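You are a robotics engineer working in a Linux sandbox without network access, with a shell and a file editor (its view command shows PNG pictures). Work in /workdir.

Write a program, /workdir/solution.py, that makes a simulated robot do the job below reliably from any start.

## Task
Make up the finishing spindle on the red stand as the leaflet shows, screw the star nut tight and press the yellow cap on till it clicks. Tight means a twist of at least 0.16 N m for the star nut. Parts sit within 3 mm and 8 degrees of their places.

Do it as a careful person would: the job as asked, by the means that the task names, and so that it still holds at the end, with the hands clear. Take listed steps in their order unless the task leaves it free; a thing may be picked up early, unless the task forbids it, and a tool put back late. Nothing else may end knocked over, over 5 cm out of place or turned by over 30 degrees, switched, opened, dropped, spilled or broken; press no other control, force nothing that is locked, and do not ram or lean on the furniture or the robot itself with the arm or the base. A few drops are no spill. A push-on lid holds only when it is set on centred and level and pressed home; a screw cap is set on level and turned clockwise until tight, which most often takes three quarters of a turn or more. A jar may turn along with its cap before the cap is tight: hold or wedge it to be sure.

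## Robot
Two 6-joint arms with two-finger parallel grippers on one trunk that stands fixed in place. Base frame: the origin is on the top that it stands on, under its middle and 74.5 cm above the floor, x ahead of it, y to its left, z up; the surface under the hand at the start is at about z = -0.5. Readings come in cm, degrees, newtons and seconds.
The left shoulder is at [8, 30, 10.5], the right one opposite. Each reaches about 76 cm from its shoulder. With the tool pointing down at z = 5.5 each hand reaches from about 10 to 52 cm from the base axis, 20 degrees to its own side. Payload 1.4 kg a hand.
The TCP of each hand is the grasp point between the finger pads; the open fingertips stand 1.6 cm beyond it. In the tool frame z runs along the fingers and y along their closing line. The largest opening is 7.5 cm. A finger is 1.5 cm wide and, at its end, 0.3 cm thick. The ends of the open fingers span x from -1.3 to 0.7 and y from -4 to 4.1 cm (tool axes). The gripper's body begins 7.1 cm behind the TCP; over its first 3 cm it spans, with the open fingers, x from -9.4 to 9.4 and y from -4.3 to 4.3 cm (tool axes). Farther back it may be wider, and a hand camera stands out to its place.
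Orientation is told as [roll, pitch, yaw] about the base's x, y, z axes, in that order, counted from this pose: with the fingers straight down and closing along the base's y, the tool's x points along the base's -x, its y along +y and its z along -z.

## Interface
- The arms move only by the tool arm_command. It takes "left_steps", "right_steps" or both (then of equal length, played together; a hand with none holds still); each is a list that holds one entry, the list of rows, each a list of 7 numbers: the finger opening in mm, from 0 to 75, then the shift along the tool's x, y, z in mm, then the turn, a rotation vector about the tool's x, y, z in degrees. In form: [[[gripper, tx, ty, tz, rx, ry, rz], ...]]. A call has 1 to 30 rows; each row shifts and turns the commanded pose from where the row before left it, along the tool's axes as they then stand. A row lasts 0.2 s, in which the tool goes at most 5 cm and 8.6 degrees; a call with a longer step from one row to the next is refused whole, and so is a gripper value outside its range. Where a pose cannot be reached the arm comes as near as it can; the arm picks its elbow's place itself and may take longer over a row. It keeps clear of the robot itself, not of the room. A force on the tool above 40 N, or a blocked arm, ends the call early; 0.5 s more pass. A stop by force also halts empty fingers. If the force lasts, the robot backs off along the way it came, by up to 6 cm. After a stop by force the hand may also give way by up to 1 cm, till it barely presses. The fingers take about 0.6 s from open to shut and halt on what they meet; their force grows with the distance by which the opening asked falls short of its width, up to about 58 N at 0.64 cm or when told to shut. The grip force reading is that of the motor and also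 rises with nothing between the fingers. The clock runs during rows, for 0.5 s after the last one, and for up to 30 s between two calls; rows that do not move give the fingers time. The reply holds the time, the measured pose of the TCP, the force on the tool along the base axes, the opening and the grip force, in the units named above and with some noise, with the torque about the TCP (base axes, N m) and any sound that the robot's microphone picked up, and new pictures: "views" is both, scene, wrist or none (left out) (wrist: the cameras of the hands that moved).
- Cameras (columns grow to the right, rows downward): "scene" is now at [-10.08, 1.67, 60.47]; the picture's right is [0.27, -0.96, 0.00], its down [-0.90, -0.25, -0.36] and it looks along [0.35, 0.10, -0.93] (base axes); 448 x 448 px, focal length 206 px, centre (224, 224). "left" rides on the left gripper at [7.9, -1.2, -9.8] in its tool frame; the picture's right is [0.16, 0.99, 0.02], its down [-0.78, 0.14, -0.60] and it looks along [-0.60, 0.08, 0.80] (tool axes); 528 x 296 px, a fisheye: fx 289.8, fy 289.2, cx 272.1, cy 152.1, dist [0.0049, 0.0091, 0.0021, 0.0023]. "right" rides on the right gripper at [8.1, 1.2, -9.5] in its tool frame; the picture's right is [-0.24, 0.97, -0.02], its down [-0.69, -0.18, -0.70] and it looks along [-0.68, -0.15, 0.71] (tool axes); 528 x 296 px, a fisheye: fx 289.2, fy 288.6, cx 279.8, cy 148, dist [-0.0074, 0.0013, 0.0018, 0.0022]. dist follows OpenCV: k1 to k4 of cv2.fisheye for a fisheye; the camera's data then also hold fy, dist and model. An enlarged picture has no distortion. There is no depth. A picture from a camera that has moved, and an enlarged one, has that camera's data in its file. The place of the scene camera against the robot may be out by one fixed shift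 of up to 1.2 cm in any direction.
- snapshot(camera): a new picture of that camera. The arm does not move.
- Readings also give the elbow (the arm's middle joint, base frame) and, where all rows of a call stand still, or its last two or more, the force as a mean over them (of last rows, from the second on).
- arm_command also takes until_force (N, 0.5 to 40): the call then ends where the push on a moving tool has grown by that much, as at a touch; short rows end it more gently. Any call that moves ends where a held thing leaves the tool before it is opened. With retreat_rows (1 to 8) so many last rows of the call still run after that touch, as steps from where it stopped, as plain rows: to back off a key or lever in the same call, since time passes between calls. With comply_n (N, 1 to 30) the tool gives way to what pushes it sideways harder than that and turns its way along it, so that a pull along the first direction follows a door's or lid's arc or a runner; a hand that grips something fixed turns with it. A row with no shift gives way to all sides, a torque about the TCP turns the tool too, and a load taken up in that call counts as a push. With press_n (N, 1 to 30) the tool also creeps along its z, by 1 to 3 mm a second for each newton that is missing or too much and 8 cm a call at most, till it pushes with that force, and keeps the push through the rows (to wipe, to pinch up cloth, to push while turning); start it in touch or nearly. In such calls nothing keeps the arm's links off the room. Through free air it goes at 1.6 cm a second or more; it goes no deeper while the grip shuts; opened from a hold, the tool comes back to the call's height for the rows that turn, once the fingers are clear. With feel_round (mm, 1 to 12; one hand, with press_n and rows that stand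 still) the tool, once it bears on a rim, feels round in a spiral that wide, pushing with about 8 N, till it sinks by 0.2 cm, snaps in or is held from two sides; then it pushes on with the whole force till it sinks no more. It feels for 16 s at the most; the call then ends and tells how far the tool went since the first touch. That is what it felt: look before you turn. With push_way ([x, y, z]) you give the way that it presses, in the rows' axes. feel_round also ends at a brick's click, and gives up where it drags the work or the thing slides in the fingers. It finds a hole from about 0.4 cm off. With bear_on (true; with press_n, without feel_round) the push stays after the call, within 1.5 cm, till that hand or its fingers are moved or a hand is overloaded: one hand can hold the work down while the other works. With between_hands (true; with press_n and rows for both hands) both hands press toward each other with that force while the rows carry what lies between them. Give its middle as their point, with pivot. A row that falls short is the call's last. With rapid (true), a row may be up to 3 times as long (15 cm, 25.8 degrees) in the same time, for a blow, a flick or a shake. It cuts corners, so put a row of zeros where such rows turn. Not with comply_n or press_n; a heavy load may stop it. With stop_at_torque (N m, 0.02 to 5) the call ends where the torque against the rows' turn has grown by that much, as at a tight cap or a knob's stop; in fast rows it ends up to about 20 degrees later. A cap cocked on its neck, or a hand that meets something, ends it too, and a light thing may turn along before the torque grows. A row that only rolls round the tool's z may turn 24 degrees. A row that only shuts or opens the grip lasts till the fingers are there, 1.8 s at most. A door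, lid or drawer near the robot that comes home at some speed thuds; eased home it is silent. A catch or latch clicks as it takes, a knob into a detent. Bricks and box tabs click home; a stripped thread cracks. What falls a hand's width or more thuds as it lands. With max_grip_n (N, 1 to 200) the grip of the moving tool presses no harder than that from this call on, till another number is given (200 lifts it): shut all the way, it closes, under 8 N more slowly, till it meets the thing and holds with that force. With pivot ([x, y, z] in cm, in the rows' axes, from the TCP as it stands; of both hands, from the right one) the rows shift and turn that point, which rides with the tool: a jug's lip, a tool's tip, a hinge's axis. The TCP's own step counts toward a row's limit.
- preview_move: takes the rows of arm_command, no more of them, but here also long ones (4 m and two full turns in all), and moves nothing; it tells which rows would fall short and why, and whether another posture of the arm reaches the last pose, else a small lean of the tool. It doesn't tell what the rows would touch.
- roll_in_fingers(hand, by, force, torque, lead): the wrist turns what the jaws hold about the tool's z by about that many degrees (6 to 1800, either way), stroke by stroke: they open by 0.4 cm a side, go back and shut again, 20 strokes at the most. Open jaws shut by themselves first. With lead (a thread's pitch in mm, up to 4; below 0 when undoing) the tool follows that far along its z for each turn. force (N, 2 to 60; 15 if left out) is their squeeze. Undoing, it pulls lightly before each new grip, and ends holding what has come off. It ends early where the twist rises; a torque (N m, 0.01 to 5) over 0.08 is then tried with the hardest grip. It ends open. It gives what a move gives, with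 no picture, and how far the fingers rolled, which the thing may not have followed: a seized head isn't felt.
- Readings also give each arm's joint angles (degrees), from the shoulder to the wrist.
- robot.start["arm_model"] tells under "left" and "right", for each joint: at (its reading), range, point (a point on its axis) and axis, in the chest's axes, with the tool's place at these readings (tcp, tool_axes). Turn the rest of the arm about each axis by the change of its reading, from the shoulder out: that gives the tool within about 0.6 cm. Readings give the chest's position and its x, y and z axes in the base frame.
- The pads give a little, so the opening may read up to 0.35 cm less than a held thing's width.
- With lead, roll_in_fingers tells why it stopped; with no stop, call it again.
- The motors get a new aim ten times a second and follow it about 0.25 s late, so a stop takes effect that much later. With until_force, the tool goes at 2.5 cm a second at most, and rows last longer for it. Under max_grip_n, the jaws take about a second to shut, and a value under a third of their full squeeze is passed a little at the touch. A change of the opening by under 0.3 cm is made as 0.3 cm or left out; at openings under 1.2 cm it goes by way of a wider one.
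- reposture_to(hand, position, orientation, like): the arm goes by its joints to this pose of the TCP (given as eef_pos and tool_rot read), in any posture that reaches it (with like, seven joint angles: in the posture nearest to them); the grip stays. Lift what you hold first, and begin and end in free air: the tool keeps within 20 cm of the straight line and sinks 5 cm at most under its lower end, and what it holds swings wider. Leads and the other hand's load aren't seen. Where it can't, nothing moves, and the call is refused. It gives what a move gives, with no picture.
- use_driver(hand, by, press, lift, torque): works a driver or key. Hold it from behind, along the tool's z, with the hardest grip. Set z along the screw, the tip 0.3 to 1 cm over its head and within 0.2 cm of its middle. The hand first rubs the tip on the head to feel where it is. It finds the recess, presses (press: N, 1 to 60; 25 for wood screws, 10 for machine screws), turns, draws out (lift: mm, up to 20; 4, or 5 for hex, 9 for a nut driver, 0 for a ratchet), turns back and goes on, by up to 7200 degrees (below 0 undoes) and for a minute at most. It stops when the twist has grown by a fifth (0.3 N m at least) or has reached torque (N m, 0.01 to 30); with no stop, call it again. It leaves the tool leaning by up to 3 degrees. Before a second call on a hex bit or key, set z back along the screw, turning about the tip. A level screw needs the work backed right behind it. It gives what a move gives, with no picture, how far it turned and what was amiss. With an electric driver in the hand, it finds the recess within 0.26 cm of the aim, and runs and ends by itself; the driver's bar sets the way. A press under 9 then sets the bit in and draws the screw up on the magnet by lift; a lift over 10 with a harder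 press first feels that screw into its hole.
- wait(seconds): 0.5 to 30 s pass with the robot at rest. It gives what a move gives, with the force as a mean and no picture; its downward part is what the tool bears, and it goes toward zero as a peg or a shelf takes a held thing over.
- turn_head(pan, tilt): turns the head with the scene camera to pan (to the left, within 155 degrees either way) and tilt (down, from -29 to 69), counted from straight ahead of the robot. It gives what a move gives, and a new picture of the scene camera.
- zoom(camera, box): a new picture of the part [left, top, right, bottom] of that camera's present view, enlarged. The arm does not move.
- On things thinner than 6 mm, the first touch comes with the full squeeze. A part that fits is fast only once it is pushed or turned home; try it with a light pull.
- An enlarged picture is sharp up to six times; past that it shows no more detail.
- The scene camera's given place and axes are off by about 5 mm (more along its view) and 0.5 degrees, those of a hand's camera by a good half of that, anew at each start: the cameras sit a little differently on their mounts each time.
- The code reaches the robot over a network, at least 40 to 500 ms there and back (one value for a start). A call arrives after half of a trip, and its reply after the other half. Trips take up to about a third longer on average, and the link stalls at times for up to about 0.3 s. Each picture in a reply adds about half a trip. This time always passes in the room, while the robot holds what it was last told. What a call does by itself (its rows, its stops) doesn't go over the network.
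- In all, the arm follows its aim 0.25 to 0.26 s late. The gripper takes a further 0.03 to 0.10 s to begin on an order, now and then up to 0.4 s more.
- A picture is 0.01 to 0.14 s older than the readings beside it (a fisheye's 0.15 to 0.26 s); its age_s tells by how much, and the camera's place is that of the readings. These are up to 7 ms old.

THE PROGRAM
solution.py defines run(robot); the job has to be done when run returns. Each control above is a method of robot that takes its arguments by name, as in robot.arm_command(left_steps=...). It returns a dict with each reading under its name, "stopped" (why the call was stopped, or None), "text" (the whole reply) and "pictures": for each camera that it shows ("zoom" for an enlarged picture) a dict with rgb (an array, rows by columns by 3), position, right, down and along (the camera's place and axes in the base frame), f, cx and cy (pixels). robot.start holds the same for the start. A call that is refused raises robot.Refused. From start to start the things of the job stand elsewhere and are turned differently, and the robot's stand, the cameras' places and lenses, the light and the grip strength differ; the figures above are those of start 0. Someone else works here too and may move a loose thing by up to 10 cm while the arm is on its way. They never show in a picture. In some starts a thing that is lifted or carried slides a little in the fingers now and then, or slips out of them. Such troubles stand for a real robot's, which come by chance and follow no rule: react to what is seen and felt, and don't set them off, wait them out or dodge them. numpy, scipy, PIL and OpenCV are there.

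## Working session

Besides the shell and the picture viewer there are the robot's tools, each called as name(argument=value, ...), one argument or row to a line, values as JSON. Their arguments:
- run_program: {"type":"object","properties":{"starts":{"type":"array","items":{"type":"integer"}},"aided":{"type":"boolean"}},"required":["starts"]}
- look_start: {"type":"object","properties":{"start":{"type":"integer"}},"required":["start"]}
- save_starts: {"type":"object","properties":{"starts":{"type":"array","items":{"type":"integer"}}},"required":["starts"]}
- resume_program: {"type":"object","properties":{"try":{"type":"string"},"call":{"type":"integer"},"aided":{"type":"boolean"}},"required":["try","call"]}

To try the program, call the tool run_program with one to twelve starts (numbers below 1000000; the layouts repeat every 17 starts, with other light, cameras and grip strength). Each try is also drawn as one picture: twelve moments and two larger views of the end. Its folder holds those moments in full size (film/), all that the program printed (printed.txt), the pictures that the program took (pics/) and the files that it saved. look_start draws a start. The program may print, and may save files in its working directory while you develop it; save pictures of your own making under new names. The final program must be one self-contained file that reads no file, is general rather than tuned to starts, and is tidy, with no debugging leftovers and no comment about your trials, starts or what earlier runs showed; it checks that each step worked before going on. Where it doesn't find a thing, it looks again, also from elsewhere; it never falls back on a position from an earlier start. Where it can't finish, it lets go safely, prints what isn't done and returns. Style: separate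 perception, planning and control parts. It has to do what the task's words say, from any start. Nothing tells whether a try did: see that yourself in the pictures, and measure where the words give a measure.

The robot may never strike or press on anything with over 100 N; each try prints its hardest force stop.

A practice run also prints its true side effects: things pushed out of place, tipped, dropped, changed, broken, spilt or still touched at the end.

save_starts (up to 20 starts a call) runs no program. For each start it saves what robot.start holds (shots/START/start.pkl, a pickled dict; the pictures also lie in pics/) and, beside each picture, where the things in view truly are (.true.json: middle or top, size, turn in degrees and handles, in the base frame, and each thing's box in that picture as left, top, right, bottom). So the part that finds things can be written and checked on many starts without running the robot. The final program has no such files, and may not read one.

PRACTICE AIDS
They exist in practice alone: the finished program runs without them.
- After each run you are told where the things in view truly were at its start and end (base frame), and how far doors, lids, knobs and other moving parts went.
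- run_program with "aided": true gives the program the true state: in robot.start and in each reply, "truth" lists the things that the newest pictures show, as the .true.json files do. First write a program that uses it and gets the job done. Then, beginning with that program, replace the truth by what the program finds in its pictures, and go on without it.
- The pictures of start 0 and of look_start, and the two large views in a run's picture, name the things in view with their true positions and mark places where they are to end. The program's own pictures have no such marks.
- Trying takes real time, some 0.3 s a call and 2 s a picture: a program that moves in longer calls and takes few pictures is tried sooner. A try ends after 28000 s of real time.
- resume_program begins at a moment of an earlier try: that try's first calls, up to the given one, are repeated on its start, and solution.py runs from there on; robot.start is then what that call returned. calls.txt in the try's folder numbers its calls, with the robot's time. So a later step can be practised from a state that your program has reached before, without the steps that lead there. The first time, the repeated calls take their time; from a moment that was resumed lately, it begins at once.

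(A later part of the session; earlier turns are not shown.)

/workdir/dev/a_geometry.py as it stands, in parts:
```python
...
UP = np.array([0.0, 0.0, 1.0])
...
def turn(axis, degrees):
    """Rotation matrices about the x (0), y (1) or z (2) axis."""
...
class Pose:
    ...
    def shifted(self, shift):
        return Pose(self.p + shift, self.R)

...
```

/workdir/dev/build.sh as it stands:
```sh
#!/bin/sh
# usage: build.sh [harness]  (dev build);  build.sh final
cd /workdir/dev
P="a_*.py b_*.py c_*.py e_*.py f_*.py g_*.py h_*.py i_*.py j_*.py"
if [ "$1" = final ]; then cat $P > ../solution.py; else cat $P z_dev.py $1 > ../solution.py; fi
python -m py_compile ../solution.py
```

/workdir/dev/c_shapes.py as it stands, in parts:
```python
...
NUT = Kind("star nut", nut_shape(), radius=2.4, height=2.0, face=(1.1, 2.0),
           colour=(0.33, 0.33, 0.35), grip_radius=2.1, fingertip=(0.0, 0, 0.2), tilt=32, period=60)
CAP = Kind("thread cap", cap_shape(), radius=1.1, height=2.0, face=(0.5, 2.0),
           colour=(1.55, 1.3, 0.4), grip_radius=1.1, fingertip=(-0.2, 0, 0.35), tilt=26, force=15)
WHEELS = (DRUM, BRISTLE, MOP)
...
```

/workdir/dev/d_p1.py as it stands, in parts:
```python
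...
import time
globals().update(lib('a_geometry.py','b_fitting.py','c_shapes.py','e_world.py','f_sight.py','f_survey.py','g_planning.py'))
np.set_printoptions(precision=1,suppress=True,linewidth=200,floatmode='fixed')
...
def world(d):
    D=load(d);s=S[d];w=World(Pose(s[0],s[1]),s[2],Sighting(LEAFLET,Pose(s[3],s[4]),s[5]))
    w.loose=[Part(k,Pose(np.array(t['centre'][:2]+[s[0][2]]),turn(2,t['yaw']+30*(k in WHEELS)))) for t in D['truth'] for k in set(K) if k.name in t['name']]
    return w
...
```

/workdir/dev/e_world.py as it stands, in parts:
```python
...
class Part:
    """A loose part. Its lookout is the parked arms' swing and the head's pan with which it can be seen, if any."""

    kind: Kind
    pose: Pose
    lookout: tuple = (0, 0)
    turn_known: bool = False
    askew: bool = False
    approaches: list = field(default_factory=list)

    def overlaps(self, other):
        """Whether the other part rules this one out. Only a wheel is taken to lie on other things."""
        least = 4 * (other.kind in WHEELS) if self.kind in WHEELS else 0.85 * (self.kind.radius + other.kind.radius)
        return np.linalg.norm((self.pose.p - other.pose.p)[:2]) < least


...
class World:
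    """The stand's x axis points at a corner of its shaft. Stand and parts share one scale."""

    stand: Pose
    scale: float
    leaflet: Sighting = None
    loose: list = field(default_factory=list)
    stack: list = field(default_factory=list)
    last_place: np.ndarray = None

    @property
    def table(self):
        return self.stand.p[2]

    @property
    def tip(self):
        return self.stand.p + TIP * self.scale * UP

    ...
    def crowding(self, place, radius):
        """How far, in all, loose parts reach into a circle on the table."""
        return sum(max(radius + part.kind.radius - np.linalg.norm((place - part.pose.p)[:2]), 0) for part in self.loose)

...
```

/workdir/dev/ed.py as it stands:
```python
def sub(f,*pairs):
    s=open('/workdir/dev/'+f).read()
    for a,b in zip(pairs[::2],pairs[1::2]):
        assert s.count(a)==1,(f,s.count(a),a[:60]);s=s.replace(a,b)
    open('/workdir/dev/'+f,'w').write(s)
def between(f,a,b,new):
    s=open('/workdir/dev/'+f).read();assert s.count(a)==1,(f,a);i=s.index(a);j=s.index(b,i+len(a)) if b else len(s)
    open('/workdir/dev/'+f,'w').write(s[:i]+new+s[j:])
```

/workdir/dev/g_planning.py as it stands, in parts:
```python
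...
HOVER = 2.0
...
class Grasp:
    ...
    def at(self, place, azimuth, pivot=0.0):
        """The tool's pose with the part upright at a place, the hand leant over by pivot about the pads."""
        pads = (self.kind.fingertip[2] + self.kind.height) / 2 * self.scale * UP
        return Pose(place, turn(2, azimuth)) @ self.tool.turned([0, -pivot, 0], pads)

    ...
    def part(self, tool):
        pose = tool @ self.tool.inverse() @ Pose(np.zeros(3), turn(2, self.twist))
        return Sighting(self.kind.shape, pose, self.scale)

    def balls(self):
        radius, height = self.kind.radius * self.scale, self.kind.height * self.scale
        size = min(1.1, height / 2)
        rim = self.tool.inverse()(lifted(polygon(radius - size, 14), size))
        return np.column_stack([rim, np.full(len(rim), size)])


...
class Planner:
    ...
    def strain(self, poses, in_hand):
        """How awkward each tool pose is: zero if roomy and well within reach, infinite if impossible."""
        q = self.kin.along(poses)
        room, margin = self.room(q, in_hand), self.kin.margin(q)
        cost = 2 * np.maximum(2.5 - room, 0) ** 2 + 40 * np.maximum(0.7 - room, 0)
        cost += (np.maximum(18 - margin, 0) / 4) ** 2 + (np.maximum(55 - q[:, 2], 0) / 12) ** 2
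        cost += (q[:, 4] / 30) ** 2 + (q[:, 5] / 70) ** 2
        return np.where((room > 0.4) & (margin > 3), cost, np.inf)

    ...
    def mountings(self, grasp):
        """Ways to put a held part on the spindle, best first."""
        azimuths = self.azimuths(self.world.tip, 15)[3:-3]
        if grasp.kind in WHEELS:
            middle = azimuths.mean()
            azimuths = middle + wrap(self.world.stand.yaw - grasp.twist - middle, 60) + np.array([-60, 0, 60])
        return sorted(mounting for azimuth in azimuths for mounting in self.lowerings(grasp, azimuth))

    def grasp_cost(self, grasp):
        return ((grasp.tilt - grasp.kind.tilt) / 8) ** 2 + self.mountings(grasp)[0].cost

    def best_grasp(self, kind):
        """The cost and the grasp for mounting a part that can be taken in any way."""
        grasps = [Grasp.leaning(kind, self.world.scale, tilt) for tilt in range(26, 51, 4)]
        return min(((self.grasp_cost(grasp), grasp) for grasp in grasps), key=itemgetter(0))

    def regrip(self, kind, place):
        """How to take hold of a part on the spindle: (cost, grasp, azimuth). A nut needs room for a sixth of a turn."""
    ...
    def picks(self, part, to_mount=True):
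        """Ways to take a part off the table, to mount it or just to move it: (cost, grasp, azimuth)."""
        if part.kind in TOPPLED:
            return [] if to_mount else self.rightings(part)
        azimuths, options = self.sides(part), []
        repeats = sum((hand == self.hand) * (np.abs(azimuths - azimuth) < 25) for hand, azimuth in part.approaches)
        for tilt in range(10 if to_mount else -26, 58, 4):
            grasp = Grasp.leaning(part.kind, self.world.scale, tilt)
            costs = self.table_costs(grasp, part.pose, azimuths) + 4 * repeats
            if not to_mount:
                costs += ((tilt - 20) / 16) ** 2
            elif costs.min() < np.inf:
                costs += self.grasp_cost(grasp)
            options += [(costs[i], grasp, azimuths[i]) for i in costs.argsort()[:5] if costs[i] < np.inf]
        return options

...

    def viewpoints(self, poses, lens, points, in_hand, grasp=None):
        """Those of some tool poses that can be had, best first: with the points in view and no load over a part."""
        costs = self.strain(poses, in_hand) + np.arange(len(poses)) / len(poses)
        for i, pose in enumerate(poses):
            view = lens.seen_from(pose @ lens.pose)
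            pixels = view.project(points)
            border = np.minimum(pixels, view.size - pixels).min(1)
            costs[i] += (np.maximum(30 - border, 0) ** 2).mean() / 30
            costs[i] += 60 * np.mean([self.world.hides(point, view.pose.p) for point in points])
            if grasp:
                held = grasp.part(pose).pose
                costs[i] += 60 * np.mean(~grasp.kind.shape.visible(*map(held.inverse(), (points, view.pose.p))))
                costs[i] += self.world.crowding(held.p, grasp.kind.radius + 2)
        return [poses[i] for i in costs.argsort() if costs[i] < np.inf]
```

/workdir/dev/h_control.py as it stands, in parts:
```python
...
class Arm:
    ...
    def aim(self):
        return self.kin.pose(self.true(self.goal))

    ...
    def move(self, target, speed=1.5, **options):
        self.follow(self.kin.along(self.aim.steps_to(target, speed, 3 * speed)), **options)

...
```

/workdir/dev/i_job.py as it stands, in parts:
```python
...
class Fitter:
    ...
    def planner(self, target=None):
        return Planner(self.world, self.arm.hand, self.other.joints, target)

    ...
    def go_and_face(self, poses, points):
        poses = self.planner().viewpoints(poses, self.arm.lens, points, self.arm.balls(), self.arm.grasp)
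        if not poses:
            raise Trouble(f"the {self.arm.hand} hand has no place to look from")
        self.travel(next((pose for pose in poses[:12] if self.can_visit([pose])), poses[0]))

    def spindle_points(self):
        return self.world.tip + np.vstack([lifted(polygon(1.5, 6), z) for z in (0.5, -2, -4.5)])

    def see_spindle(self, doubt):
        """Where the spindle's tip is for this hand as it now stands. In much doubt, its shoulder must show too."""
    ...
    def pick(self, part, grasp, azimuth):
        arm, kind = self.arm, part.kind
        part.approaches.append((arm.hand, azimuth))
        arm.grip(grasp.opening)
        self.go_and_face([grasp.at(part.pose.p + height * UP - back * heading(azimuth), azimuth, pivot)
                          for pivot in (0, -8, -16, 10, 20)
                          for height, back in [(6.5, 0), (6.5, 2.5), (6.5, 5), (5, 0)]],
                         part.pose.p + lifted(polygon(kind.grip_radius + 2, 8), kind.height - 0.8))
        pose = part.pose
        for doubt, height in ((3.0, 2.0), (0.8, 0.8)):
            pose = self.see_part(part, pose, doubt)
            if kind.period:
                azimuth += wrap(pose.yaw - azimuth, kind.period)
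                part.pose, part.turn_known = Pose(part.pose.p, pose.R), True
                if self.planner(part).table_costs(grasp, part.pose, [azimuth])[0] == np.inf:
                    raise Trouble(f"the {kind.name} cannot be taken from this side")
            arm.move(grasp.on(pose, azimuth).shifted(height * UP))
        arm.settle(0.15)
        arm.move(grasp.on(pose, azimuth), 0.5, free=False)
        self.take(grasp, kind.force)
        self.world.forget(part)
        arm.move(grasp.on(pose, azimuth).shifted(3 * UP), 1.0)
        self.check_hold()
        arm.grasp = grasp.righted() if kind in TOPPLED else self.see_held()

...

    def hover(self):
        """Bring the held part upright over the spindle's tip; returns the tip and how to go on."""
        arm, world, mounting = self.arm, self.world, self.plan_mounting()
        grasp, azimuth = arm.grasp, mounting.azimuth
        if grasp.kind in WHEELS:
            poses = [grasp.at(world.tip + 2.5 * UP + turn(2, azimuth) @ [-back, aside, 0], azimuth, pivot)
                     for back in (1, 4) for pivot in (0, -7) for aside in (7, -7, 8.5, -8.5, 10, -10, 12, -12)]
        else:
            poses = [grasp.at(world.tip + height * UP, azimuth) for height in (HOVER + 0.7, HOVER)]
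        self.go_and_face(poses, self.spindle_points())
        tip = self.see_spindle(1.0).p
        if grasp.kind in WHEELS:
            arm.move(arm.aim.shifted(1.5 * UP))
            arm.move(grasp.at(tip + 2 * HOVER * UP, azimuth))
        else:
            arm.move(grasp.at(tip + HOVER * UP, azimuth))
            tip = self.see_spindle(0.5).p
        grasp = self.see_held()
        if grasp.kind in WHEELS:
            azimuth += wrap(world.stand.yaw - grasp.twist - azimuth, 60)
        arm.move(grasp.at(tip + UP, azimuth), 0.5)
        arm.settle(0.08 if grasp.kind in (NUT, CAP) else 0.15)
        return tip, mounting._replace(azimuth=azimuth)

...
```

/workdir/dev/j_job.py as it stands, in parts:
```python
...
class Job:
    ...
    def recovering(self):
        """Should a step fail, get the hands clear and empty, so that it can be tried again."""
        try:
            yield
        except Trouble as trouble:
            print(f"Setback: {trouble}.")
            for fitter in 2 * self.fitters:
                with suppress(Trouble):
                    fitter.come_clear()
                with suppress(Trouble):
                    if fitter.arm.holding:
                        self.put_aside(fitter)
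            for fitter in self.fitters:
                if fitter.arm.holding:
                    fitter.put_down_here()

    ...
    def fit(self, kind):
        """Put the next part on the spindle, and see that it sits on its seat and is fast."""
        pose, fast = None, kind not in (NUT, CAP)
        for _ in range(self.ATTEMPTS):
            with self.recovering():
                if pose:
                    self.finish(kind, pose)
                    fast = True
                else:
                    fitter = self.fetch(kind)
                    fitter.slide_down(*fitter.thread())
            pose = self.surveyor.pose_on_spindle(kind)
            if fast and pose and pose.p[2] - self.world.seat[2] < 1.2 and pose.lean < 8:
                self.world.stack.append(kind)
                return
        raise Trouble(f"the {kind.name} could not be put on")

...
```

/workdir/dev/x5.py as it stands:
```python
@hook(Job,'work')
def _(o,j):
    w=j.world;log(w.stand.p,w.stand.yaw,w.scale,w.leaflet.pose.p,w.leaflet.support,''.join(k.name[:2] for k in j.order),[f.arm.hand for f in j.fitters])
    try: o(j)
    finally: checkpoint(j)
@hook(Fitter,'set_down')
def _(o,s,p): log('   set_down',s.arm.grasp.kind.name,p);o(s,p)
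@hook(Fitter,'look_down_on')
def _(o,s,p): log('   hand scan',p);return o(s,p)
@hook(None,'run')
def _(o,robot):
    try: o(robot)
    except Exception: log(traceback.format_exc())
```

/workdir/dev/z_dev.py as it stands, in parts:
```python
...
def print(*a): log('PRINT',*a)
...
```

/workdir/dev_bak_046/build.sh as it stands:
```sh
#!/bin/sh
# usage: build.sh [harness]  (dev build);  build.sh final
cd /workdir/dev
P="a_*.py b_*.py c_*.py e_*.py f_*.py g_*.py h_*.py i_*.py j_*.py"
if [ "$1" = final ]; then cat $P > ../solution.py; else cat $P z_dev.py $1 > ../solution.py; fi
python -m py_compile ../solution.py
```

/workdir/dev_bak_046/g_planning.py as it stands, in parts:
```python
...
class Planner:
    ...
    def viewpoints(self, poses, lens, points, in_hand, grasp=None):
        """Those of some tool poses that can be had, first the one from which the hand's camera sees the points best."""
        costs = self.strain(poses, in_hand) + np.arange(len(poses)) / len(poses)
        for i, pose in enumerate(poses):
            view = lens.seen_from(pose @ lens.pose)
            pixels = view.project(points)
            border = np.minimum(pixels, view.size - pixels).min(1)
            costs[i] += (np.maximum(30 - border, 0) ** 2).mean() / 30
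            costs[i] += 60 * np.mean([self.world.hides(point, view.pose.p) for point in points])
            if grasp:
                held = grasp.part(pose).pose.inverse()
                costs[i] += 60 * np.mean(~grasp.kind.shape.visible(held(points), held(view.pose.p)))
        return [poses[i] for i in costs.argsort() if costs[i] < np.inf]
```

run_program(
  starts=[535,536,538,539,540,541,542,543,544,545,524,533],
)

```text
start 535: the program ran to its end; ended at 1237 s after 684 calls; force stops 0; side effects: none; picture: runs/054_start535/film.png
truly, at the start (base frame, cm): spindle flange middle [29.2, 10.6, 0.1], turned -155.0 degrees; scouring drum middle [30.3, -54.7, 1.6], turned -59.0 degrees; short spacer middle [13.4, -23.6, 0.4], turned -166.0 degrees; bristle wheel middle [24.4, 37.4, 1.6], turned -35.0 degrees; long spacer middle [16.4, 4.7, 0.8], turned -21.0 degrees; calico mop middle [31.8, -36.4, 1.6], turned 51.0 degrees; spindle flange middle [30.7, -23.0, 0.1], turned 117.0 degrees; star nut middle [32.8, 1.1, 0.7], turned 81.0 degrees; thread cap middle [12.0, 11.8, 0.7], turned 90.0 degrees; spindle leaflet middle [55.7, -3.9, 12.4], turned -102.0 degrees; sandal footbed middle [43.4, 61.0, 2.8], turned 11.0 degrees; burnishing wax tin middle [58.5, -57.3, 2.7], turned -135.0 degrees; jute platform middle [41.0, 72.8, 1.8], turned 11.0 degrees
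truly, at the end (base frame, cm): spindle flange middle [26.1, -9.0, 3.1], turned 176.0 degrees; scouring drum middle [26.1, -8.9, 5.4], turned 27.0 degrees; bristle wheel middle [26.1, -9.0, 10.5], turned -154.0 degrees; calico mop middle [26.1, -9.0, 16.4], turned 147.0 degrees; spindle flange middle [26.1, -8.9, 18.6], turned 156.0 degrees; star nut middle [26.1, -8.9, 20.1], turned 160.0 degrees; thread cap middle [26.1, -8.9, 22.4], turned 43.0 degrees; sandal footbed middle [43.4, 61.0, 2.8], turned 11.0 degrees

start 536: the program ran to its end; ended at 1329 s after 691 calls; force stops 0; side effects: none; picture: runs/054_start536/film.png
truly, at the start (base frame, cm): spindle flange middle [20.0, -13.8, -0.3], turned 158.0 degrees; scouring drum middle [46.6, -49.6, 1.1], turned 24.0 degrees; short spacer middle [10.5, -1.3, -0.1], turned 58.0 degrees; bristle wheel middle [30.2, 22.8, 1.1], turned 109.0 degrees; long spacer middle [37.9, 1.4, 0.3], turned -139.0 degrees; calico mop middle [32.5, -35.7, 1.1], turned 45.0 degrees; spindle flange middle [16.8, -26.3, -0.3], turned 66.0 degrees; star nut middle [23.8, 11.1, 0.2], turned -109.0 degrees; thread cap middle [23.8, 5.7, 0.2], turned 7.0 degrees; spindle leaflet middle [53.8, 5.8, 12.5], turned -90.0 degrees; burnishing wax tin middle [66.9, -45.7, 2.3], turned -101.0 degrees
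truly, at the end (base frame, cm): scouring drum middle [27.3, -3.7, 4.8], turned 94.0 degrees; bristle wheel middle [27.4, -3.6, 9.8], turned 93.0 degrees; long spacer middle [27.3, -3.6, 12.7], turned -132.0 degrees; calico mop middle [27.3, -3.6, 15.6], turned 94.0 degrees; spindle flange middle [27.3, -3.6, 17.8], turned -157.0 degrees; star nut middle [27.3, -3.7, 19.2], turned -129.0 degrees; thread cap middle [27.3, -3.7, 21.5], turned 22.0 degrees

start 538: the program ran to its end; ended at 1248 s after 690 calls; force stops 0; side effects: none; picture: runs/054_start538/film.png
truly, at the start (base frame, cm): spindle flange middle [36.9, 15.6, -0.1], turned -109.0 degrees; scouring drum middle [25.7, -26.7, 1.3], turned 179.0 degrees; short spacer middle [11.0, -18.0, 0.1], turned -36.0 degrees; bristle wheel middle [39.4, 37.0, 1.3], turned -61.0 degrees; long spacer middle [29.7, 39.3, 0.5], turned -57.0 degrees; calico mop middle [23.1, -43.6, 1.3], turned 167.0 degrees; spindle flange middle [35.6, -11.0, -0.1], turned -19.0 degrees; star nut middle [25.3, 25.1, 0.4], turned -81.0 degrees; thread cap middle [13.7, 1.6, 0.4], turned 8.0 degrees; spindle leaflet middle [55.2, -14.6, 11.8], turned -83.0 degrees; burnishing wax tin middle [60.3, -51.4, 2.2], turned -123.0 degrees; sandal footbed middle [43.6, 70.2, 2.4], turned -6.0 degrees
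truly, at the end (base frame, cm): spindle flange middle [25.0, -5.2, 18.5], turned 179.0 degrees; scouring drum middle [25.0, -5.2, 5.1], turned -97.0 degrees; bristle wheel middle [25.0, -5.3, 10.3], turned -157.0 degrees; long spacer middle [25.0, -5.2, 13.2], turned -135.0 degrees; calico mop middle [25.0, -5.2, 16.2], turned -156.0 degrees; star nut middle [25.0, -5.3, 20.0], turned -38.0 degrees; thread cap middle [25.0, -5.3, 22.3], turned -18.0 degrees; spindle leaflet middle [55.2, -14.6, 11.8], turned -83.0 degrees

start 539: the program ran to its end; ended at 1451 s after 746 calls; force stops 0; side effects: none; picture: runs/054_start539/film.png
truly, at the start (base frame, cm): spindle flange middle [19.5, -19.1, -0.1], turned 173.0 degrees; scouring drum middle [39.0, -23.0, 1.2], turned -128.0 degrees; short spacer middle [24.8, 10.0, 0.1], turned -64.0 degrees; bristle wheel middle [37.1, 47.1, 1.2], turned 11.0 degrees; long spacer middle [36.1, 3.1, 0.5], turned 84.0 degrees; calico mop middle [43.7, -41.3, 1.2], turned -78.0 degrees; spindle flange middle [26.0, -32.7, -0.1], turned -100.0 degrees; star nut middle [14.7, 21.8, 0.4], turned -40.0 degrees; thread cap middle [31.4, 8.0, 0.4], turned 105.0 degrees; spindle leaflet middle [57.5, -10.1, 11.8], turned -84.0 degrees; burnishing wax tin middle [62.6, -47.7, 2.7], turned -48.0 degrees; sandal footbed middle [33.5, 72.4, 2.6], turned 2.0 degrees
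truly, at the end (base frame, cm): scouring drum middle [26.0, -4.1, 4.8], turned -88.0 degrees; short spacer middle [26.1, -4.1, 7.2], turned 161.0 degrees; bristle wheel middle [26.1, -4.1, 9.6], turned -88.0 degrees; long spacer middle [26.0, -4.0, 12.3], turned 83.0 degrees; calico mop middle [26.0, -4.1, 15.1], turned -28.0 degrees; spindle flange middle [26.1, -4.0, 17.2], turned -21.0 degrees; star nut middle [26.0, -4.1, 18.6], turned 103.0 degrees; thread cap middle [26.0, -4.1, 20.7], turned 20.0 degrees; spindle leaflet middle [57.5, -10.1, 11.8], turned -84.0 degrees

start 540: the program ran to its end; ended at 553 s after 335 calls; force stops 0; side effects: none; picture: runs/054_start540/film.png
truly, at the start (base frame, cm): spindle flange middle [7.0, 11.5, 0.1], turned 122.0 degrees; scouring drum middle [29.6, -29.6, 1.5], turned -107.0 degrees; short spacer middle [24.2, -5.5, 0.4], turned -162.0 degrees; bristle wheel middle [32.7, 29.1, 1.5], turned -31.0 degrees; long spacer middle [28.5, -3.2, 0.8], turned 60.0 degrees; calico mop middle [5.3, -50.3, 1.5], turned 114.0 degrees; spindle flange middle [26.7, -53.9, 0.1], turned 46.0 degrees; star nut middle [25.4, 7.8, 0.7], turned 49.0 degrees; thread cap middle [7.3, -8.5, 0.7], turned -131.0 degrees; spindle leaflet middle [50.3, -21.7, 12.9], turned -93.0 degrees; sandal footbed middle [23.6, 58.4, 2.4], turned -15.0 degrees; burnishing wax tin middle [53.4, -64.1, 2.8], turned -115.0 degrees; jute platform middle [26.5, 68.8, 1.5], turned -15.0 degrees; parts board middle [27.6, 68.4, 1.3], turned -105.0 degrees; valet box leaflet middle [81.3, -15.5, 12.9], turned 77.0 degrees
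truly, at the end (base frame, cm): spindle flange middle [7.0, 11.5, 0.1], turned 122.0 degrees; scouring drum middle [39.7, 8.9, 1.5], turned -1.0 degrees; short spacer middle [24.2, -5.5, 0.4], turned -162.0 degrees; bristle wheel middle [32.7, 29.1, 1.5], turned -31.0 degrees; long spacer middle [28.5, -3.2, 0.8], turned 60.0 degrees; calico mop middle [5.3, -50.3, 1.5], turned 114.0 degrees; spindle flange middle [19.8, -16.6, 3.0], turned 105.0 degrees; star nut middle [25.4, 7.8, 0.7], turned 49.0 degrees; thread cap middle [7.3, -8.5, 0.7], turned -131.0 degrees; spindle leaflet middle [50.3, -21.7, 12.9], turned -93.0 degrees; sandal footbed middle [23.6, 58.4, 2.4], turned -15.0 degrees

start 541: the program ran to its end; ended at 1405 s after 687 calls; force stops 0; side effects: none; picture: runs/054_start541/film.png
truly, at the start (base frame, cm): spindle flange middle [21.7, 9.5, 0.2], turned -131.0 degrees; scouring drum middle [19.3, -24.8, 1.6], turned -97.0 degrees; short spacer middle [15.1, -4.5, 0.5], turned -149.0 degrees; bristle wheel middle [35.0, 40.1, 1.6], turned -24.0 degrees; long spacer middle [38.9, 4.4, 0.9], turned 116.0 degrees; calico mop middle [26.3, -57.1, 1.6], turned -132.0 degrees; spindle flange middle [35.8, -25.2, 0.2], turned 112.0 degrees; star nut middle [34.6, 24.1, 0.8], turned 128.0 degrees; thread cap middle [12.5, -14.6, 0.8], turned 131.0 degrees; spindle leaflet middle [54.3, -5.2, 13.0], turned -101.0 degrees; burnishing wax tin middle [63.5, -55.0, 3.1], turned -149.0 degrees; sandal footbed middle [36.6, 65.6, 2.8], turned -1.0 degrees
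truly, at the end (base frame, cm): spindle flange middle [25.1, -11.0, 3.0], turned -133.0 degrees; scouring drum middle [25.1, -11.0, 5.1], turned -91.0 degrees; bristle wheel middle [25.1, -11.0, 9.9], turned -91.0 degrees; long spacer middle [25.1, -11.0, 12.7], turned 41.0 degrees; calico mop middle [25.1, -11.0, 15.5], turned -31.0 degrees; spindle flange middle [25.0, -11.0, 17.6], turned 154.0 degrees; star nut middle [25.1, -11.0, 19.0], turned -48.0 degrees; thread cap middle [25.1, -11.0, 21.1], turned 158.0 degrees

start 542: the program ran to its end; ended at 1133 s after 656 calls; force stops 0; side effects: none; picture: runs/054_start542/film.png
truly, at the start (base frame, cm): spindle flange middle [32.9, -20.4, -0.4], turned -158.0 degrees; scouring drum middle [18.7, -28.4, 1.1], turned -153.0 degrees; short spacer middle [44.2, -39.9, -0.1], turned 153.0 degrees; bristle wheel middle [25.2, 30.8, 1.1], turned -58.0 degrees; long spacer middle [1.5, 15.8, 0.3], turned -165.0 degrees; calico mop middle [27.5, -52.0, 1.1], turned 90.0 degrees; spindle flange middle [29.2, -13.2, -0.4], turned -9.0 degrees; star nut middle [33.0, 51.9, 0.2], turned -150.0 degrees; thread cap middle [34.2, 22.0, 0.2], turned -20.0 degrees; spindle leaflet middle [51.3, 7.0, 13.3], turned -88.0 degrees; burnishing wax tin middle [66.4, -43.3, 2.1], turned 133.0 degrees
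truly, at the end (base frame, cm): scouring drum middle [25.4, -2.4, 4.8], turned -86.0 degrees; bristle wheel middle [25.5, -2.4, 10.0], turned -145.0 degrees; calico mop middle [25.4, -2.4, 15.9], turned -145.0 degrees; spindle flange middle [25.4, -2.3, 18.2], turned -54.0 degrees; star nut middle [25.4, -2.4, 19.7], turned 39.0 degrees; thread cap middle [25.4, -2.4, 21.9], turned -62.0 degrees; spindle leaflet middle [51.3, 7.0, 13.3], turned -88.0 degrees

start 543: the program ran to its end; ended at 1011 s after 601 calls; force stops 0; side effects: none; picture: runs/054_start543/film.png
truly, at the start (base frame, cm): spindle flange middle [39.6, 0.8, -0.6], turned 58.0 degrees; scouring drum middle [26.2, -45.8, 0.8], turned -46.0 degrees; short spacer middle [37.7, -18.4, -0.3], turned -103.0 degrees; bristle wheel middle [33.5, 29.6, 0.8], turned 63.0 degrees; long spacer middle [18.1, -43.0, 0.0], turned 107.0 degrees; calico mop middle [21.1, -64.8, 0.8], turned -82.0 degrees; spindle flange middle [28.6, -5.8, -0.6], turned -130.0 degrees; star nut middle [45.1, 5.5, -0.1], turned 101.0 degrees; thread cap middle [20.7, 2.9, -0.1], turned -178.0 degrees; spindle leaflet middle [58.9, -20.4, 12.0], turned -83.0 degrees; sandal footbed middle [40.0, 51.8, 1.8], turned 21.0 degrees; jute platform middle [36.2, 62.0, 0.9], turned 21.0 degrees; parts board middle [37.3, 62.4, 0.7], turned -69.0 degrees
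truly, at the end (base frame, cm): spindle flange middle [27.6, -19.5, 16.8], turned 41.0 degrees; scouring drum middle [27.7, -19.6, 4.3], turned 32.0 degrees; bristle wheel middle [27.6, -19.5, 9.1], turned 32.0 degrees; calico mop middle [27.6, -19.6, 14.7], turned -28.0 degrees; star nut middle [27.6, -19.5, 18.2], turned 180.0 degrees; thread cap middle [27.6, -19.5, 20.3], turned 141.0 degrees; sandal footbed middle [40.0, 51.8, 1.8], turned 21.0 degrees; spindle leaflet middle [58.9, -20.4, 12.0], turned -83.0 degrees; jute platform middle [36.2, 62.0, 0.9], turned 21.0 degrees

start 544: the program ran to its end; ended at 1197 s after 672 calls; force stops 0; side effects: none; picture: runs/054_start544/film.png
truly, at the start (base frame, cm): spindle flange middle [44.7, 37.1, -0.1], turned 48.0 degrees; scouring drum middle [-1.9, 17.0, 1.3], turned 95.0 degrees; short spacer middle [8.1, 14.9, 0.2], turned -50.0 degrees; bristle wheel middle [69.5, 25.7, 1.3], turned -54.0 degrees; long spacer middle [29.1, 31.2, 0.6], turned 152.0 degrees; calico mop middle [-12.7, -1.2, 1.3], turned -101.0 degrees; spindle flange middle [41.5, 2.8, -0.1], turned -140.0 degrees; star nut middle [32.1, 2.6, 0.5], turned -118.0 degrees; thread cap middle [21.7, 3.6, 0.5], turned -61.0 degrees; spindle leaflet middle [40.5, -13.8, 13.4], turned -170.0 degrees; valet box leaflet middle [37.9, -49.1, 13.4], turned 16.0 degrees
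truly, at the end (base frame, cm): spindle flange middle [30.9, 14.0, 2.7], turned 9.0 degrees; scouring drum middle [30.8, 14.0, 4.9], turned -114.0 degrees; bristle wheel middle [30.8, 14.0, 9.8], turned -55.0 degrees; long spacer middle [30.8, 14.0, 12.6], turned 104.0 degrees; calico mop middle [30.8, 14.0, 15.5], turned -55.0 degrees; spindle flange middle [30.8, 14.1, 17.6], turned -178.0 degrees; star nut middle [30.8, 14.0, 19.0], turned -63.0 degrees; thread cap middle [30.8, 14.0, 21.2], turned -34.0 degrees; spindle leaflet middle [40.5, -13.8, 13.4], turned -170.0 degrees; valet box leaflet middle [37.9, -49.1, 13.4], turned 16.0 degrees

start 545: the program ran to its end; ended at 1059 s after 621 calls; force stops 0; side effects: none; picture: runs/054_start545/film.png
truly, at the start (base frame, cm): spindle flange middle [47.2, 22.3, 0.1], turned -164.0 degrees; scouring drum middle [19.5, -25.4, 1.6], turned 175.0 degrees; short spacer middle [15.3, 22.3, 0.4], turned 17.0 degrees; bristle wheel middle [25.7, -49.4, 1.6], turned -74.0 degrees; long spacer middle [11.5, -8.4, 0.8], turned 55.0 degrees; calico mop middle [18.9, 37.1, 1.6], turned -89.0 degrees; spindle flange middle [33.1, -21.9, 0.1], turned 42.0 degrees; star nut middle [36.5, 20.0, 0.7], turned 122.0 degrees; thread cap middle [28.6, 11.3, 0.7], turned -34.0 degrees; spindle leaflet middle [57.5, -5.9, 13.0], turned -86.0 degrees; burnishing wax tin middle [59.6, -53.8, 2.7], turned -147.0 degrees; sandal footbed middle [43.0, 70.5, 2.8], turned -6.0 degrees
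truly, at the end (base frame, cm): spindle flange middle [25.5, -4.4, 3.0], turned 156.0 degrees; scouring drum middle [25.5, -4.4, 5.3], turned -156.0 degrees; bristle wheel middle [25.5, -4.4, 10.4], turned 25.0 degrees; calico mop middle [25.5, -4.4, 16.2], turned 144.0 degrees; spindle flange middle [25.5, -4.4, 18.4], turned 78.0 degrees; star nut middle [25.5, -4.4, 19.9], turned 70.0 degrees; thread cap middle [25.5, -4.4, 22.1], turned -54.0 degrees

start 524: the program ran to its end; ended at 1094 s after 640 calls; force stops 0; side effects: none; picture: runs/054_start524/film.png
truly, at the start (base frame, cm): spindle flange middle [21.7, 9.5, 0.2], turned -131.0 degrees; scouring drum middle [19.3, -24.8, 1.6], turned -97.0 degrees; short spacer middle [15.1, -4.5, 0.5], turned -149.0 degrees; bristle wheel middle [35.0, 40.1, 1.6], turned -24.0 degrees; long spacer middle [38.9, 4.4, 0.9], turned 116.0 degrees; calico mop middle [26.3, -57.1, 1.6], turned -132.0 degrees; spindle flange middle [35.8, -25.2, 0.2], turned 112.0 degrees; star nut middle [34.6, 24.1, 0.8], turned 128.0 degrees; thread cap middle [12.5, -14.6, 0.8], turned 131.0 degrees; spindle leaflet middle [54.3, -5.2, 13.0], turned -101.0 degrees; burnishing wax tin middle [63.5, -55.0, 3.1], turned -149.0 degrees; sandal footbed middle [36.6, 65.6, 2.8], turned -1.0 degrees
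truly, at the end (base frame, cm): scouring drum middle [25.0, -11.0, 5.1], turned -91.0 degrees; bristle wheel middle [25.1, -11.0, 9.9], turned -91.0 degrees; long spacer middle [25.1, -11.0, 12.7], turned 86.0 degrees; calico mop middle [25.1, -11.1, 15.5], turned -31.0 degrees; spindle flange middle [25.0, -11.0, 17.6], turned 154.0 degrees; star nut middle [25.1, -11.0, 19.0], turned -49.0 degrees; thread cap middle [25.1, -11.0, 21.1], turned 154.0 degrees

start 533: the program ran to its end; ended at 1151 s after 682 calls; force stops 0; side effects: none; picture: runs/054_start533/film.png
truly, at the start (base frame, cm): spindle flange middle [21.7, -0.1, -0.4], turned 127.0 degrees; scouring drum middle [11.0, 15.1, 1.1], turned -63.0 degrees; short spacer middle [32.7, 30.9, -0.1], turned -92.0 degrees; bristle wheel middle [43.6, -54.9, 1.1], turned 56.0 degrees; long spacer middle [30.1, 12.2, 0.3], turned 30.0 degrees; calico mop middle [48.4, -33.1, 1.1], turned 177.0 degrees; spindle flange middle [37.7, -13.8, -0.4], turned 129.0 degrees; star nut middle [29.7, 21.7, 0.2], turned 102.0 degrees; thread cap middle [42.6, -19.9, 0.2], turned -67.0 degrees; spindle leaflet middle [56.1, -4.6, 11.5], turned -91.0 degrees; sandal footbed middle [21.0, 62.7, 2.0], turned -16.0 degrees; burnishing wax tin middle [68.2, -61.1, 2.0], turned -153.0 degrees; sole cement tin middle [79.3, 48.4, 4.6], turned 80.0 degrees
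truly, at the end (base frame, cm): scouring drum middle [24.6, -11.6, 4.9], turned -85.0 degrees; short spacer middle [24.6, -11.6, 7.5], turned -173.0 degrees; bristle wheel middle [24.6, -11.6, 10.0], turned 155.0 degrees; long spacer middle [24.6, -11.6, 13.0], turned 11.0 degrees; calico mop middle [24.6, -11.6, 16.0], turned -85.0 degrees; spindle flange middle [24.5, -11.6, 18.3], turned 149.0 degrees; star nut middle [24.6, -11.6, 19.7], turned -175.0 degrees; thread cap middle [24.6, -11.6, 22.0], turned -38.0 degrees; sandal footbed middle [21.0, 62.7, 2.0], turned -16.0 degrees
```

```bash
cd /workdir && python ls.py runs/054_* | cut -c1-420; ./sl runs/054_start540 '===== scour' 0 70 | grep -v "sight" | cut -c1-150 | head -48
```

```text
#524 |fla106 L5 h0.5 |sco177 L3 h0.1 |sho242 L3 h0.3 |bri298 L3 h0.4 |lon386 L3 h0.3 |cal435 R1 h0.1 |fla489 R0 h0.1 |sta529 L1 h1.1 T0.05 T0.65 h0.0 |thr1012 L3 h1.0 (633 snap) h1.0 DONE
#533 |fla143 L6 h0.4 |sco209 R9 h0.0 |sho281 L3 h0.0 |bri345 R4 h0.4 |lon428 R2 h0.2 |cal488 R3 h0.1 |fla546 L2 h0.1 |sta604 R1 h1.2 T0.11 T0.75 h0.2 |thr1072 R2 h0.9 (675 snap) h0.8 DONE
#535 p p1 mvR22 |fla115 L6 h0.2 |sco184 R5 h0.1 |sho254 p4 NONE p3 mvR23 set_down L3 [the short spacer is not where it was seen.] hNone L4 h0.1 |bri390 L5 h0.4 |lon457 R2 h0.3 |cal516 R1 h0.1 |fla572 R0 h0.1 |sta616 L4 h1.4 T0.06 T0.72 h0.3 |thr1146 R2 h0.8 (677 snap) h0.7 DONE
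#536 |fla124 L6 h0.6 |sco212 R3 h0.1 |sho288 L7 h0.1 |bri365 L3 h0.4 |lon444 L5 h0.4 |cal502 R1 h0.1 |fla568 p1 L11 [the flange is not where it was seen.] hNone p26 NONE mvR6 set_down R0 h0.1 |sta721 L0 h1.2 T0.04 T0.8 h0.2 |thr1236 L5 h0.9 (684 snap) h0.7 DONE
#538 mvR5 |fla112 L5 [the flange is not where it was seen.] hNone R8 h0.4 |sco198 R5 h0.1 |sho264 L14 h0.2 |bri330 L3 h0.3 |lon398 L2 h0.3 |cal460 R3 h0.2 |fla522 hand2 L1 h0.1 |sta590 R2 h1.3 T0.1 T0.82 h0.1 |thr1159 R1 h1.0 (683 snap) h0.7 DONE
#539 |fla126 L5 h0.5 |sco214 R4 h0.2 |sho287 R3 [SLIP] hNone toppled NONE mvL6 set_down R3 [SLIP] hNone R3 h0.4 |bri498 L2 h0.4 |lon568 L3 h0.3 |cal636 R1 h0.1 |fla702 R1 h0.1 |sta757 p4 R19 p8 mvL16 h1.0 T-0.02 T0.76 h0.1 |thr1237 toppled NONE mvL5 set_down toppled NONE mvL7 set_down R1 h0.4 (739 snap) h0.4 DONE
#540 |fla117 p2 R16 p11 h0.4 |sco189 R18 mvR0 set_down L5 [a pose is beyond the left arm's reach.] set_down hNone L4 [a pose is beyond the left arm's reach.] set_down hNone L4 [a pose is beyond the left arm's reach.] set_down hNone L4 [a pose is beyond the left arm's reach.] set_down hNone L4 [a pose is beyond the left arm's reach.] set_down hNone L4 [a pose is beyond the left arm's reach.] set_down hNone [The spindl
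#541 |fla133 p1 L6 h0.4 |sco217 L3 h0.1 |sho309 L3 h0.2 |bri384 L3 h0.4 |lon456 L2 [the fingers did not close on the long spacer.] hNone L3 h0.3 |cal567 R1 h0.2 |fla636 R0 h0.1 |sta690 L1 h1.2 T0.06 T0.8 h0.1 |thr1271 L3 h1.0 (680 snap) h0.8 DONE
#542 |fla112 R6 h0.4 |sco173 p5 L12 h0.1 |sho241 R3 h0.4 |bri296 L3 h0.4 |lon356 p2 R16 p1 mvR7 h0.3 |cal417 R1 h0.2 |fla474 R3 h0.1 |sta519 L0 h1.5 T0.06 T0.96 h0.3 |thr1053 L1 h0.8 (649 snap) h0.5 DONE
#543 |fla107 R10 h0.4 |sco172 R9 h0.0 |sho232 L11 h0.0 |bri294 L7 h0.3 |lon359 R5 h0.2 |cal405 R3 h0.1 |fla460 R0 h-0.0 |sta502 R0 h1.0 T0.02 T0.77 h0.1 |thr935 R1 h0.7 (594 snap) h0.6 DONE
#544 mvL5 set_down |fla124 L7 h0.5 |sco182 p1 L12 h0.1 |sho253 L3 h0.2 |bri312 L5 [SLIP] hNone L3 h0.4 |lon412 L3 h0.2 |cal461 L8 h0.2 |fla536 L1 h0.0 |sta581 L7 h1.4 T0.05 T0.73 h0.2 |thr1106 L1 h0.8 (665 snap) h0.6 DONE
#545 |fla103 L5 h0.4 |sco169 L3 h0.1 |sho239 p2 R5 h0.2 |bri308 R2 h0.4 |lon373 L3 h0.4 |cal426 L11 h0.2 |fla484 R0 h0.0 |sta526 L0 h1.1 T0.08 T0.56 h0.1 |thr985 L1 h1.1 (614 snap) h1.0 DONE
===== scouring drum t189
 close_up scouring drum [ 31.9 -29.43 0.25] yaw 43 like 0.86
 best_pick True 18.21 right [ 31.9 -29.43 0.25] tilt 42.0 az -16.51
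 best_pick False 0.12 right [ 31.9 -29.43 0.25] tilt 18.0 az -16.51
 r grip #125 t192 [ 31.91 -34.58 35.74] miss [-0.09 0.01 0.46] g 5.89
 r swing #128 t197 [ 26.99 -28.11 10.87] miss [ 0.04 -0.15 0.15] g 5.89
 r move #130 t200 [ 32.06 -28.86 6.47] miss [0.27 0.02 0.27] g 5.89
 r move #132 t201 [ 31.7 -29. 4.64] miss [-0.23 -0.05 -0.28] g 5.89
 r settle #134 t203 [ 31.87 -28.89 4.77] miss [-0.06 0.06 -0.15] g 5.89
 r move #135 t205 [ 32.01 -28.89 4.28] miss [0.08 0.06 0.16] g 5.89
 r grip #136 t206 [ 32.01 -28.9 4.25] miss [0.08 0.05 0.13] g 4.13
 r move #137 t208 [ 31.89 -28.96 7.16] miss [-0.04 -0.01 0.03] g 4.13
 held tilt 18.4 twist 0.0 tip [-0.16 -0.01 2.44] roll -0.2
 set_down scouring drum [18. 3. 0.19]
 r swing #142 t220 [17.91 2.89 9.52] miss [-0.05 0.02 0.22] g 4.13
 r move #143 t223 [17.81 2.64 4.78] miss [-0.14 -0.22 0.49] g 4.13
 r grip #144 t224 [17.83 2.78 4.58] miss [-0.12 -0.09 0.28] g 5.93
 r move #145 t226 [17.94 2.92 9.06] miss [-0.01 0.05 -0.24] g 5.93
 r swing #148 t236 [ 31.55 -34.51 35.69] miss [-0.45 0.07 0.41] g 5.93
 close_up scouring drum [17.9 1.78 0.19] yaw 10 like 0.90
 best_pick True 4.65 left [17.9 1.78 0.19] tilt 46.0 az -50.33
 l grip #151 t238 [31.31 35.35 35.72] miss [-0.69 0.03 0.45] g 5.89
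 l swing #154 t246 [14.22 6.15 10.49] miss [ 0.04 -0.12 -0.13] g 5.89
 l move #156 t249 [16.6 2.17 5.81] miss [-0.07 0.15 -0.13] g 5.89
 l move #158 t250 [16.87 1.97 4.75] miss [0.1 0.04 0.05] g 5.89
 l settle #158 t250 [16.87 1.97 4.75] miss [0.1 0.04 0.05] g 5.89
 l move #159 t252 [16.84 1.85 3.94] miss [ 0.08 -0.08 0.04] g 5.89
 l grip #160 t253 [16.86 1.79 3.88] miss [ 0.1 -0.14 -0.02] g 4.13
 l move #161 t255 [16.82 2.01 6.55] miss [ 0.06 0.07 -0.35] g 4.13
 held tilt 46.0 twist 0.0 tip [-0.07 -0.02 2.3 ] roll 0.0
 l swing #167 t266 [ 10.73 -17.09 29.34] miss [-0.16 -0.01 0.3 ] g 4.13
PRINT Setback: a pose is beyond the left arm's reach.
 set_down scouring drum [38. 9. 0.23]
 l swing #172 t278 [37.17 9.37 8.76] miss [-0.12 -0.06 -0.26] g 4.13
 l move #173 t281 [37.34 9.4 4.15] miss [ 0.04 -0.03 0.13] g 4.13
 l grip #174 t282 [37.33 9.38 4.17] miss [ 0.03 -0.05 0.15] g 5.93
 l move #175 t284 [37.18 9.58 8.68] miss [-0.12 0.15 -0.34] g 5.93
 l swing #177 t289 [31.72 34.42 35.65] miss [-0.28 -0.16 0.37] g 5.93
 on_spindle scouring drum None
 close_up scouring drum [38.13 8.97 0.23] yaw 26 like 0.85
 best_pick True 4.26 left [38.13 8.97 0.23] tilt 46.0 az -33.74
 best_pick False
 l grip #181 t292 [31.72 34.41 35.64] miss [-0.28 -0.17 0.36] g 5.93
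 l swing #184 t297 [32.96 11.79 10.78] miss [-0.22 -0.48 0.26] g 5.93
 l move #186 t300 [37.11 9.59 5.85] miss [-0.15 -0.11 0.03] g 5.93
 l move #188 t301 [37.39 9.79 4.61] miss [0.06 0.08 0.07] g 5.93
 l settle #188 t301 [37.39 9.79 4.61] miss [0.06 0.08 0.07] g 5.93
 l move #189 t303 [37.59 9.66 3.9 ] miss [ 0.25 -0.05 0.16] g 5.93
```

```bash
cd /workdir && python - <<'EOF'
import sys;sys.path.insert(0,'/workdir/dev')
from ed import *
sub('i_job.py','''        if grasp.kind in WHEELS:
            poses = [grasp.at(world.tip + 2.5 * UP + turn(2, azimuth) @ [-back, aside, 0], azimuth, pivot)
                     for back in (1, 4) for pivot in (0, -7) for aside in (7, -7, 8.5, -8.5, 10, -10, 12, -12)]
        else:
            poses = [grasp.at(world.tip + height * UP, azimuth) for height in (HOVER + 0.7, HOVER)]
        self.go_and_face(poses, self.spindle_points())
        tip = self.see_spindle(1.0).p
        if grasp.kind in WHEELS:
            arm.move(arm.aim.shifted(1.5 * UP))
            arm.move(grasp.at(tip + 2 * HOVER * UP, azimuth))
        else:
            arm.move(grasp.at(tip + HOVER * UP, azimuth))
            tip = self.see_spindle(0.5).p
''','''        if grasp.kind in WHEELS:
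            tip = self.come_from_aside(azimuth)
        else:
            self.go_and_face([grasp.at(world.tip + height * UP, azimuth) for height in (HOVER + 0.7, HOVER)],
                             self.spindle_points())
            arm.move(grasp.at(self.see_spindle(1.0).p + HOVER * UP, azimuth))
            tip = self.see_spindle(0.5).p
''','''    def hover(self):''','''    def come_from_aside(self, azimuth):
        """A wheel hides the tip, so sight that from beside it, then cross over with room to spare; returns the tip."""
        arm, grasp = self.arm, self.arm.grasp

        def headroom(pose):
            return max(rise for rise in (0, 0.8, 1.5)
                       if not rise or self.planner().strain([pose.shifted(rise * UP)], arm.balls())[0] < np.inf)

        poses = [grasp.at(self.world.tip + 2.5 * UP + turn(2, azimuth) @ [-back, aside, 0], azimuth, pivot)
                 for back in (1, 4) for pivot in (0, -7) for aside in (7, -7, 8.5, -8.5, 10, -10, 12, -12)]
        self.go_and_face(sorted(poses, key=headroom, reverse=True), self.spindle_points())
        tip = self.see_spindle(1.0).p
        for pose in (arm.aim, grasp.at(tip + 2.5 * UP, azimuth)):
            arm.move(pose.shifted(headroom(pose) * UP))
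        return tip

    def hover(self):''','''        part.approaches.append((arm.hand, azimuth))
''','')
sub('e_world.py','''    approaches: list = field(default_factory=list)
''','','''    """The stand's x axis points at a corner of its shaft. Stand and parts share one scale."""
''','''    """The stand's x axis points at a corner of its shaft. Stand and parts share one scale.

    Mishaps holds the hand and its joint angles for each time that the step in hand went wrong.
    """
''','''    last_place: np.ndarray = None
''','''    mishaps: list = field(default_factory=list)
    last_place: np.ndarray = None
''')
sub('g_planning.py','''        repeats = sum((hand == self.hand) * (np.abs(azimuths - azimuth) < 25) for hand, azimuth in part.approaches)
''','',' + 4 * repeats','','''        return np.where((room > 0.4)''','''        cost += sum(4 * np.exp(-np.square((q - there) / 25).sum(-1))
                    for hand, there in self.world.mishaps if hand == self.hand)
        return np.where((room > 0.4)''')
sub('j_job.py','''            print(f"Setback: {trouble}.")
''','''            print(f"Setback: {trouble}.")
            self.world.mishaps += [(fitter.arm.hand, fitter.arm.joints) for fitter in self.fitters]
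''','''        pose, fast = None, kind not in (NUT, CAP)
''','''        pose, fast = None, kind not in (NUT, CAP)
        self.world.mishaps.clear()
''')
EOF
dev/build.sh x5.py && echo ok; grep -n "def along" -B25 -A8 dev/a_geometry.py | head -70
```

```text
ok
121-
122-    def __init__(self, hand):
123-        self.side = 1 if hand == "left" else -1
124-        self.base = np.array([6.0, 30.0 * self.side, 0.0])
125-        swing = (-173, 148) if hand == "left" else (-148, 173)
126-        self.low = np.array([swing[0], -88, 18, -88, -88, -118.0])
127-        self.high = np.array([swing[1], 118, 175, 88, 88, 118.0])
128-
129-    def joints(self, p, R):
130-        """Joint angles for tool poses; NaN where the wrist is out of reach."""
131-        wrist = p - R @ self.TCP_FROM_WRIST - self.base
132-        swing = bearing(wrist)
133-        m = turn(2, -swing) @ R
134-        pitch = np.arctan2(m[..., 0, 2], m[..., 2, 2])
135-        yaw = np.degrees(np.arcsin(np.clip(-m[..., 1, 2], -1, 1)))
136-        roll = np.degrees(np.arctan2(m[..., 1, 0], m[..., 1, 1]))
137-        out = np.hypot(wrist[..., 0], wrist[..., 1]) - self.SHOULDER_OUT - self.WRIST * np.sin(pitch)
138-        up = wrist[..., 2] - self.SHOULDER_UP - self.WRIST * np.cos(pitch)
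139-        cosine = (out ** 2 + up ** 2 - self.UPPER ** 2 - self.FORE ** 2) / (2 * self.UPPER * self.FORE)
140-        bend = np.arccos(np.where(np.abs(cosine) <= 1, cosine, np.nan))
141-        shoulder = np.degrees(
142-            np.arctan2(out, up) - np.arctan2(self.FORE * np.sin(bend), self.UPPER + self.FORE * np.cos(bend)))
143-        elbow = np.degrees(bend) + self.FORE_KINK
144-        return np.stack([swing, shoulder, elbow, wrap(np.degrees(pitch) - shoulder - elbow), yaw, roll], -1)
145-
146:    def along(self, poses):
147-        return self.joints(np.array([pose.p for pose in poses]), np.array([pose.R for pose in poses]))
148-
149-    def margin(self, q):
150-        """Degrees left to the nearest joint limit."""
151-        return np.nan_to_num(np.minimum(q - self.low, self.high - q).min(-1), nan=-90.0)
152-
153-    def chain(self, q):
154-        """Shoulder, elbow, wrist pitch joint, wrist centre, TCP and the tool's axes."""
```

```bash
cd /workdir && python - <<'EOF'
import sys;sys.path.insert(0,'/workdir/dev')
from ed import *
between('i_job.py','''    def come_from_aside(''','''    def hover(self):''','''    def come_from_aside(self, azimuth):
        """A wheel hides the tip, so sight that from beside it, then cross over with room to spare; returns the tip."""
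        arm, grasp = self.arm, self.arm.grasp
        self.go_and_face([grasp.at(self.world.tip + 2.5 * UP + turn(2, azimuth) @ [-back, aside, 0], azimuth, pivot)
                          for back in (1, 4) for pivot in (0, -7) for aside in (7, -7, 8.5, -8.5, 10, -10, 12, -12)],
                         self.spindle_points())
        tip = self.see_spindle(1.0).p
        for pose in (arm.aim, grasp.at(tip + 2.5 * UP, azimuth)):
            arm.move(pose.shifted(self.planner().headroom(pose, arm.balls()) * UP))
        return tip

''')
sub('g_planning.py','''    def viewpoints(self''','''    def headroom(self, pose, in_hand):
        """How far, up to 1.5 cm, the hand can rise from a pose."""
        return 0.5 * np.isfinite(self.strain([pose.shifted(rise * UP) for rise in (1, 1.5, 2)], in_hand)).sum()

    def viewpoints(self''','''                costs[i] += self.world.crowding(held.p, grasp.kind.radius + 2)
''','''            if grasp and grasp.kind in WHEELS:
                costs[i] += self.world.crowding(held.p, grasp.kind.radius + 2) - 10 * self.headroom(pose, in_hand)
''','''        """Those of some tool poses that can be had, best first: with the points in view and no load over a part."""
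''','''        """Those of some tool poses that can be had, first the one from which the hand's camera sees the points best.

        A wheel is best held over the bare table, and where it can still be raised.
        """
''')
EOF
dev/build.sh x5.py && echo ok
```

```text
ok
```

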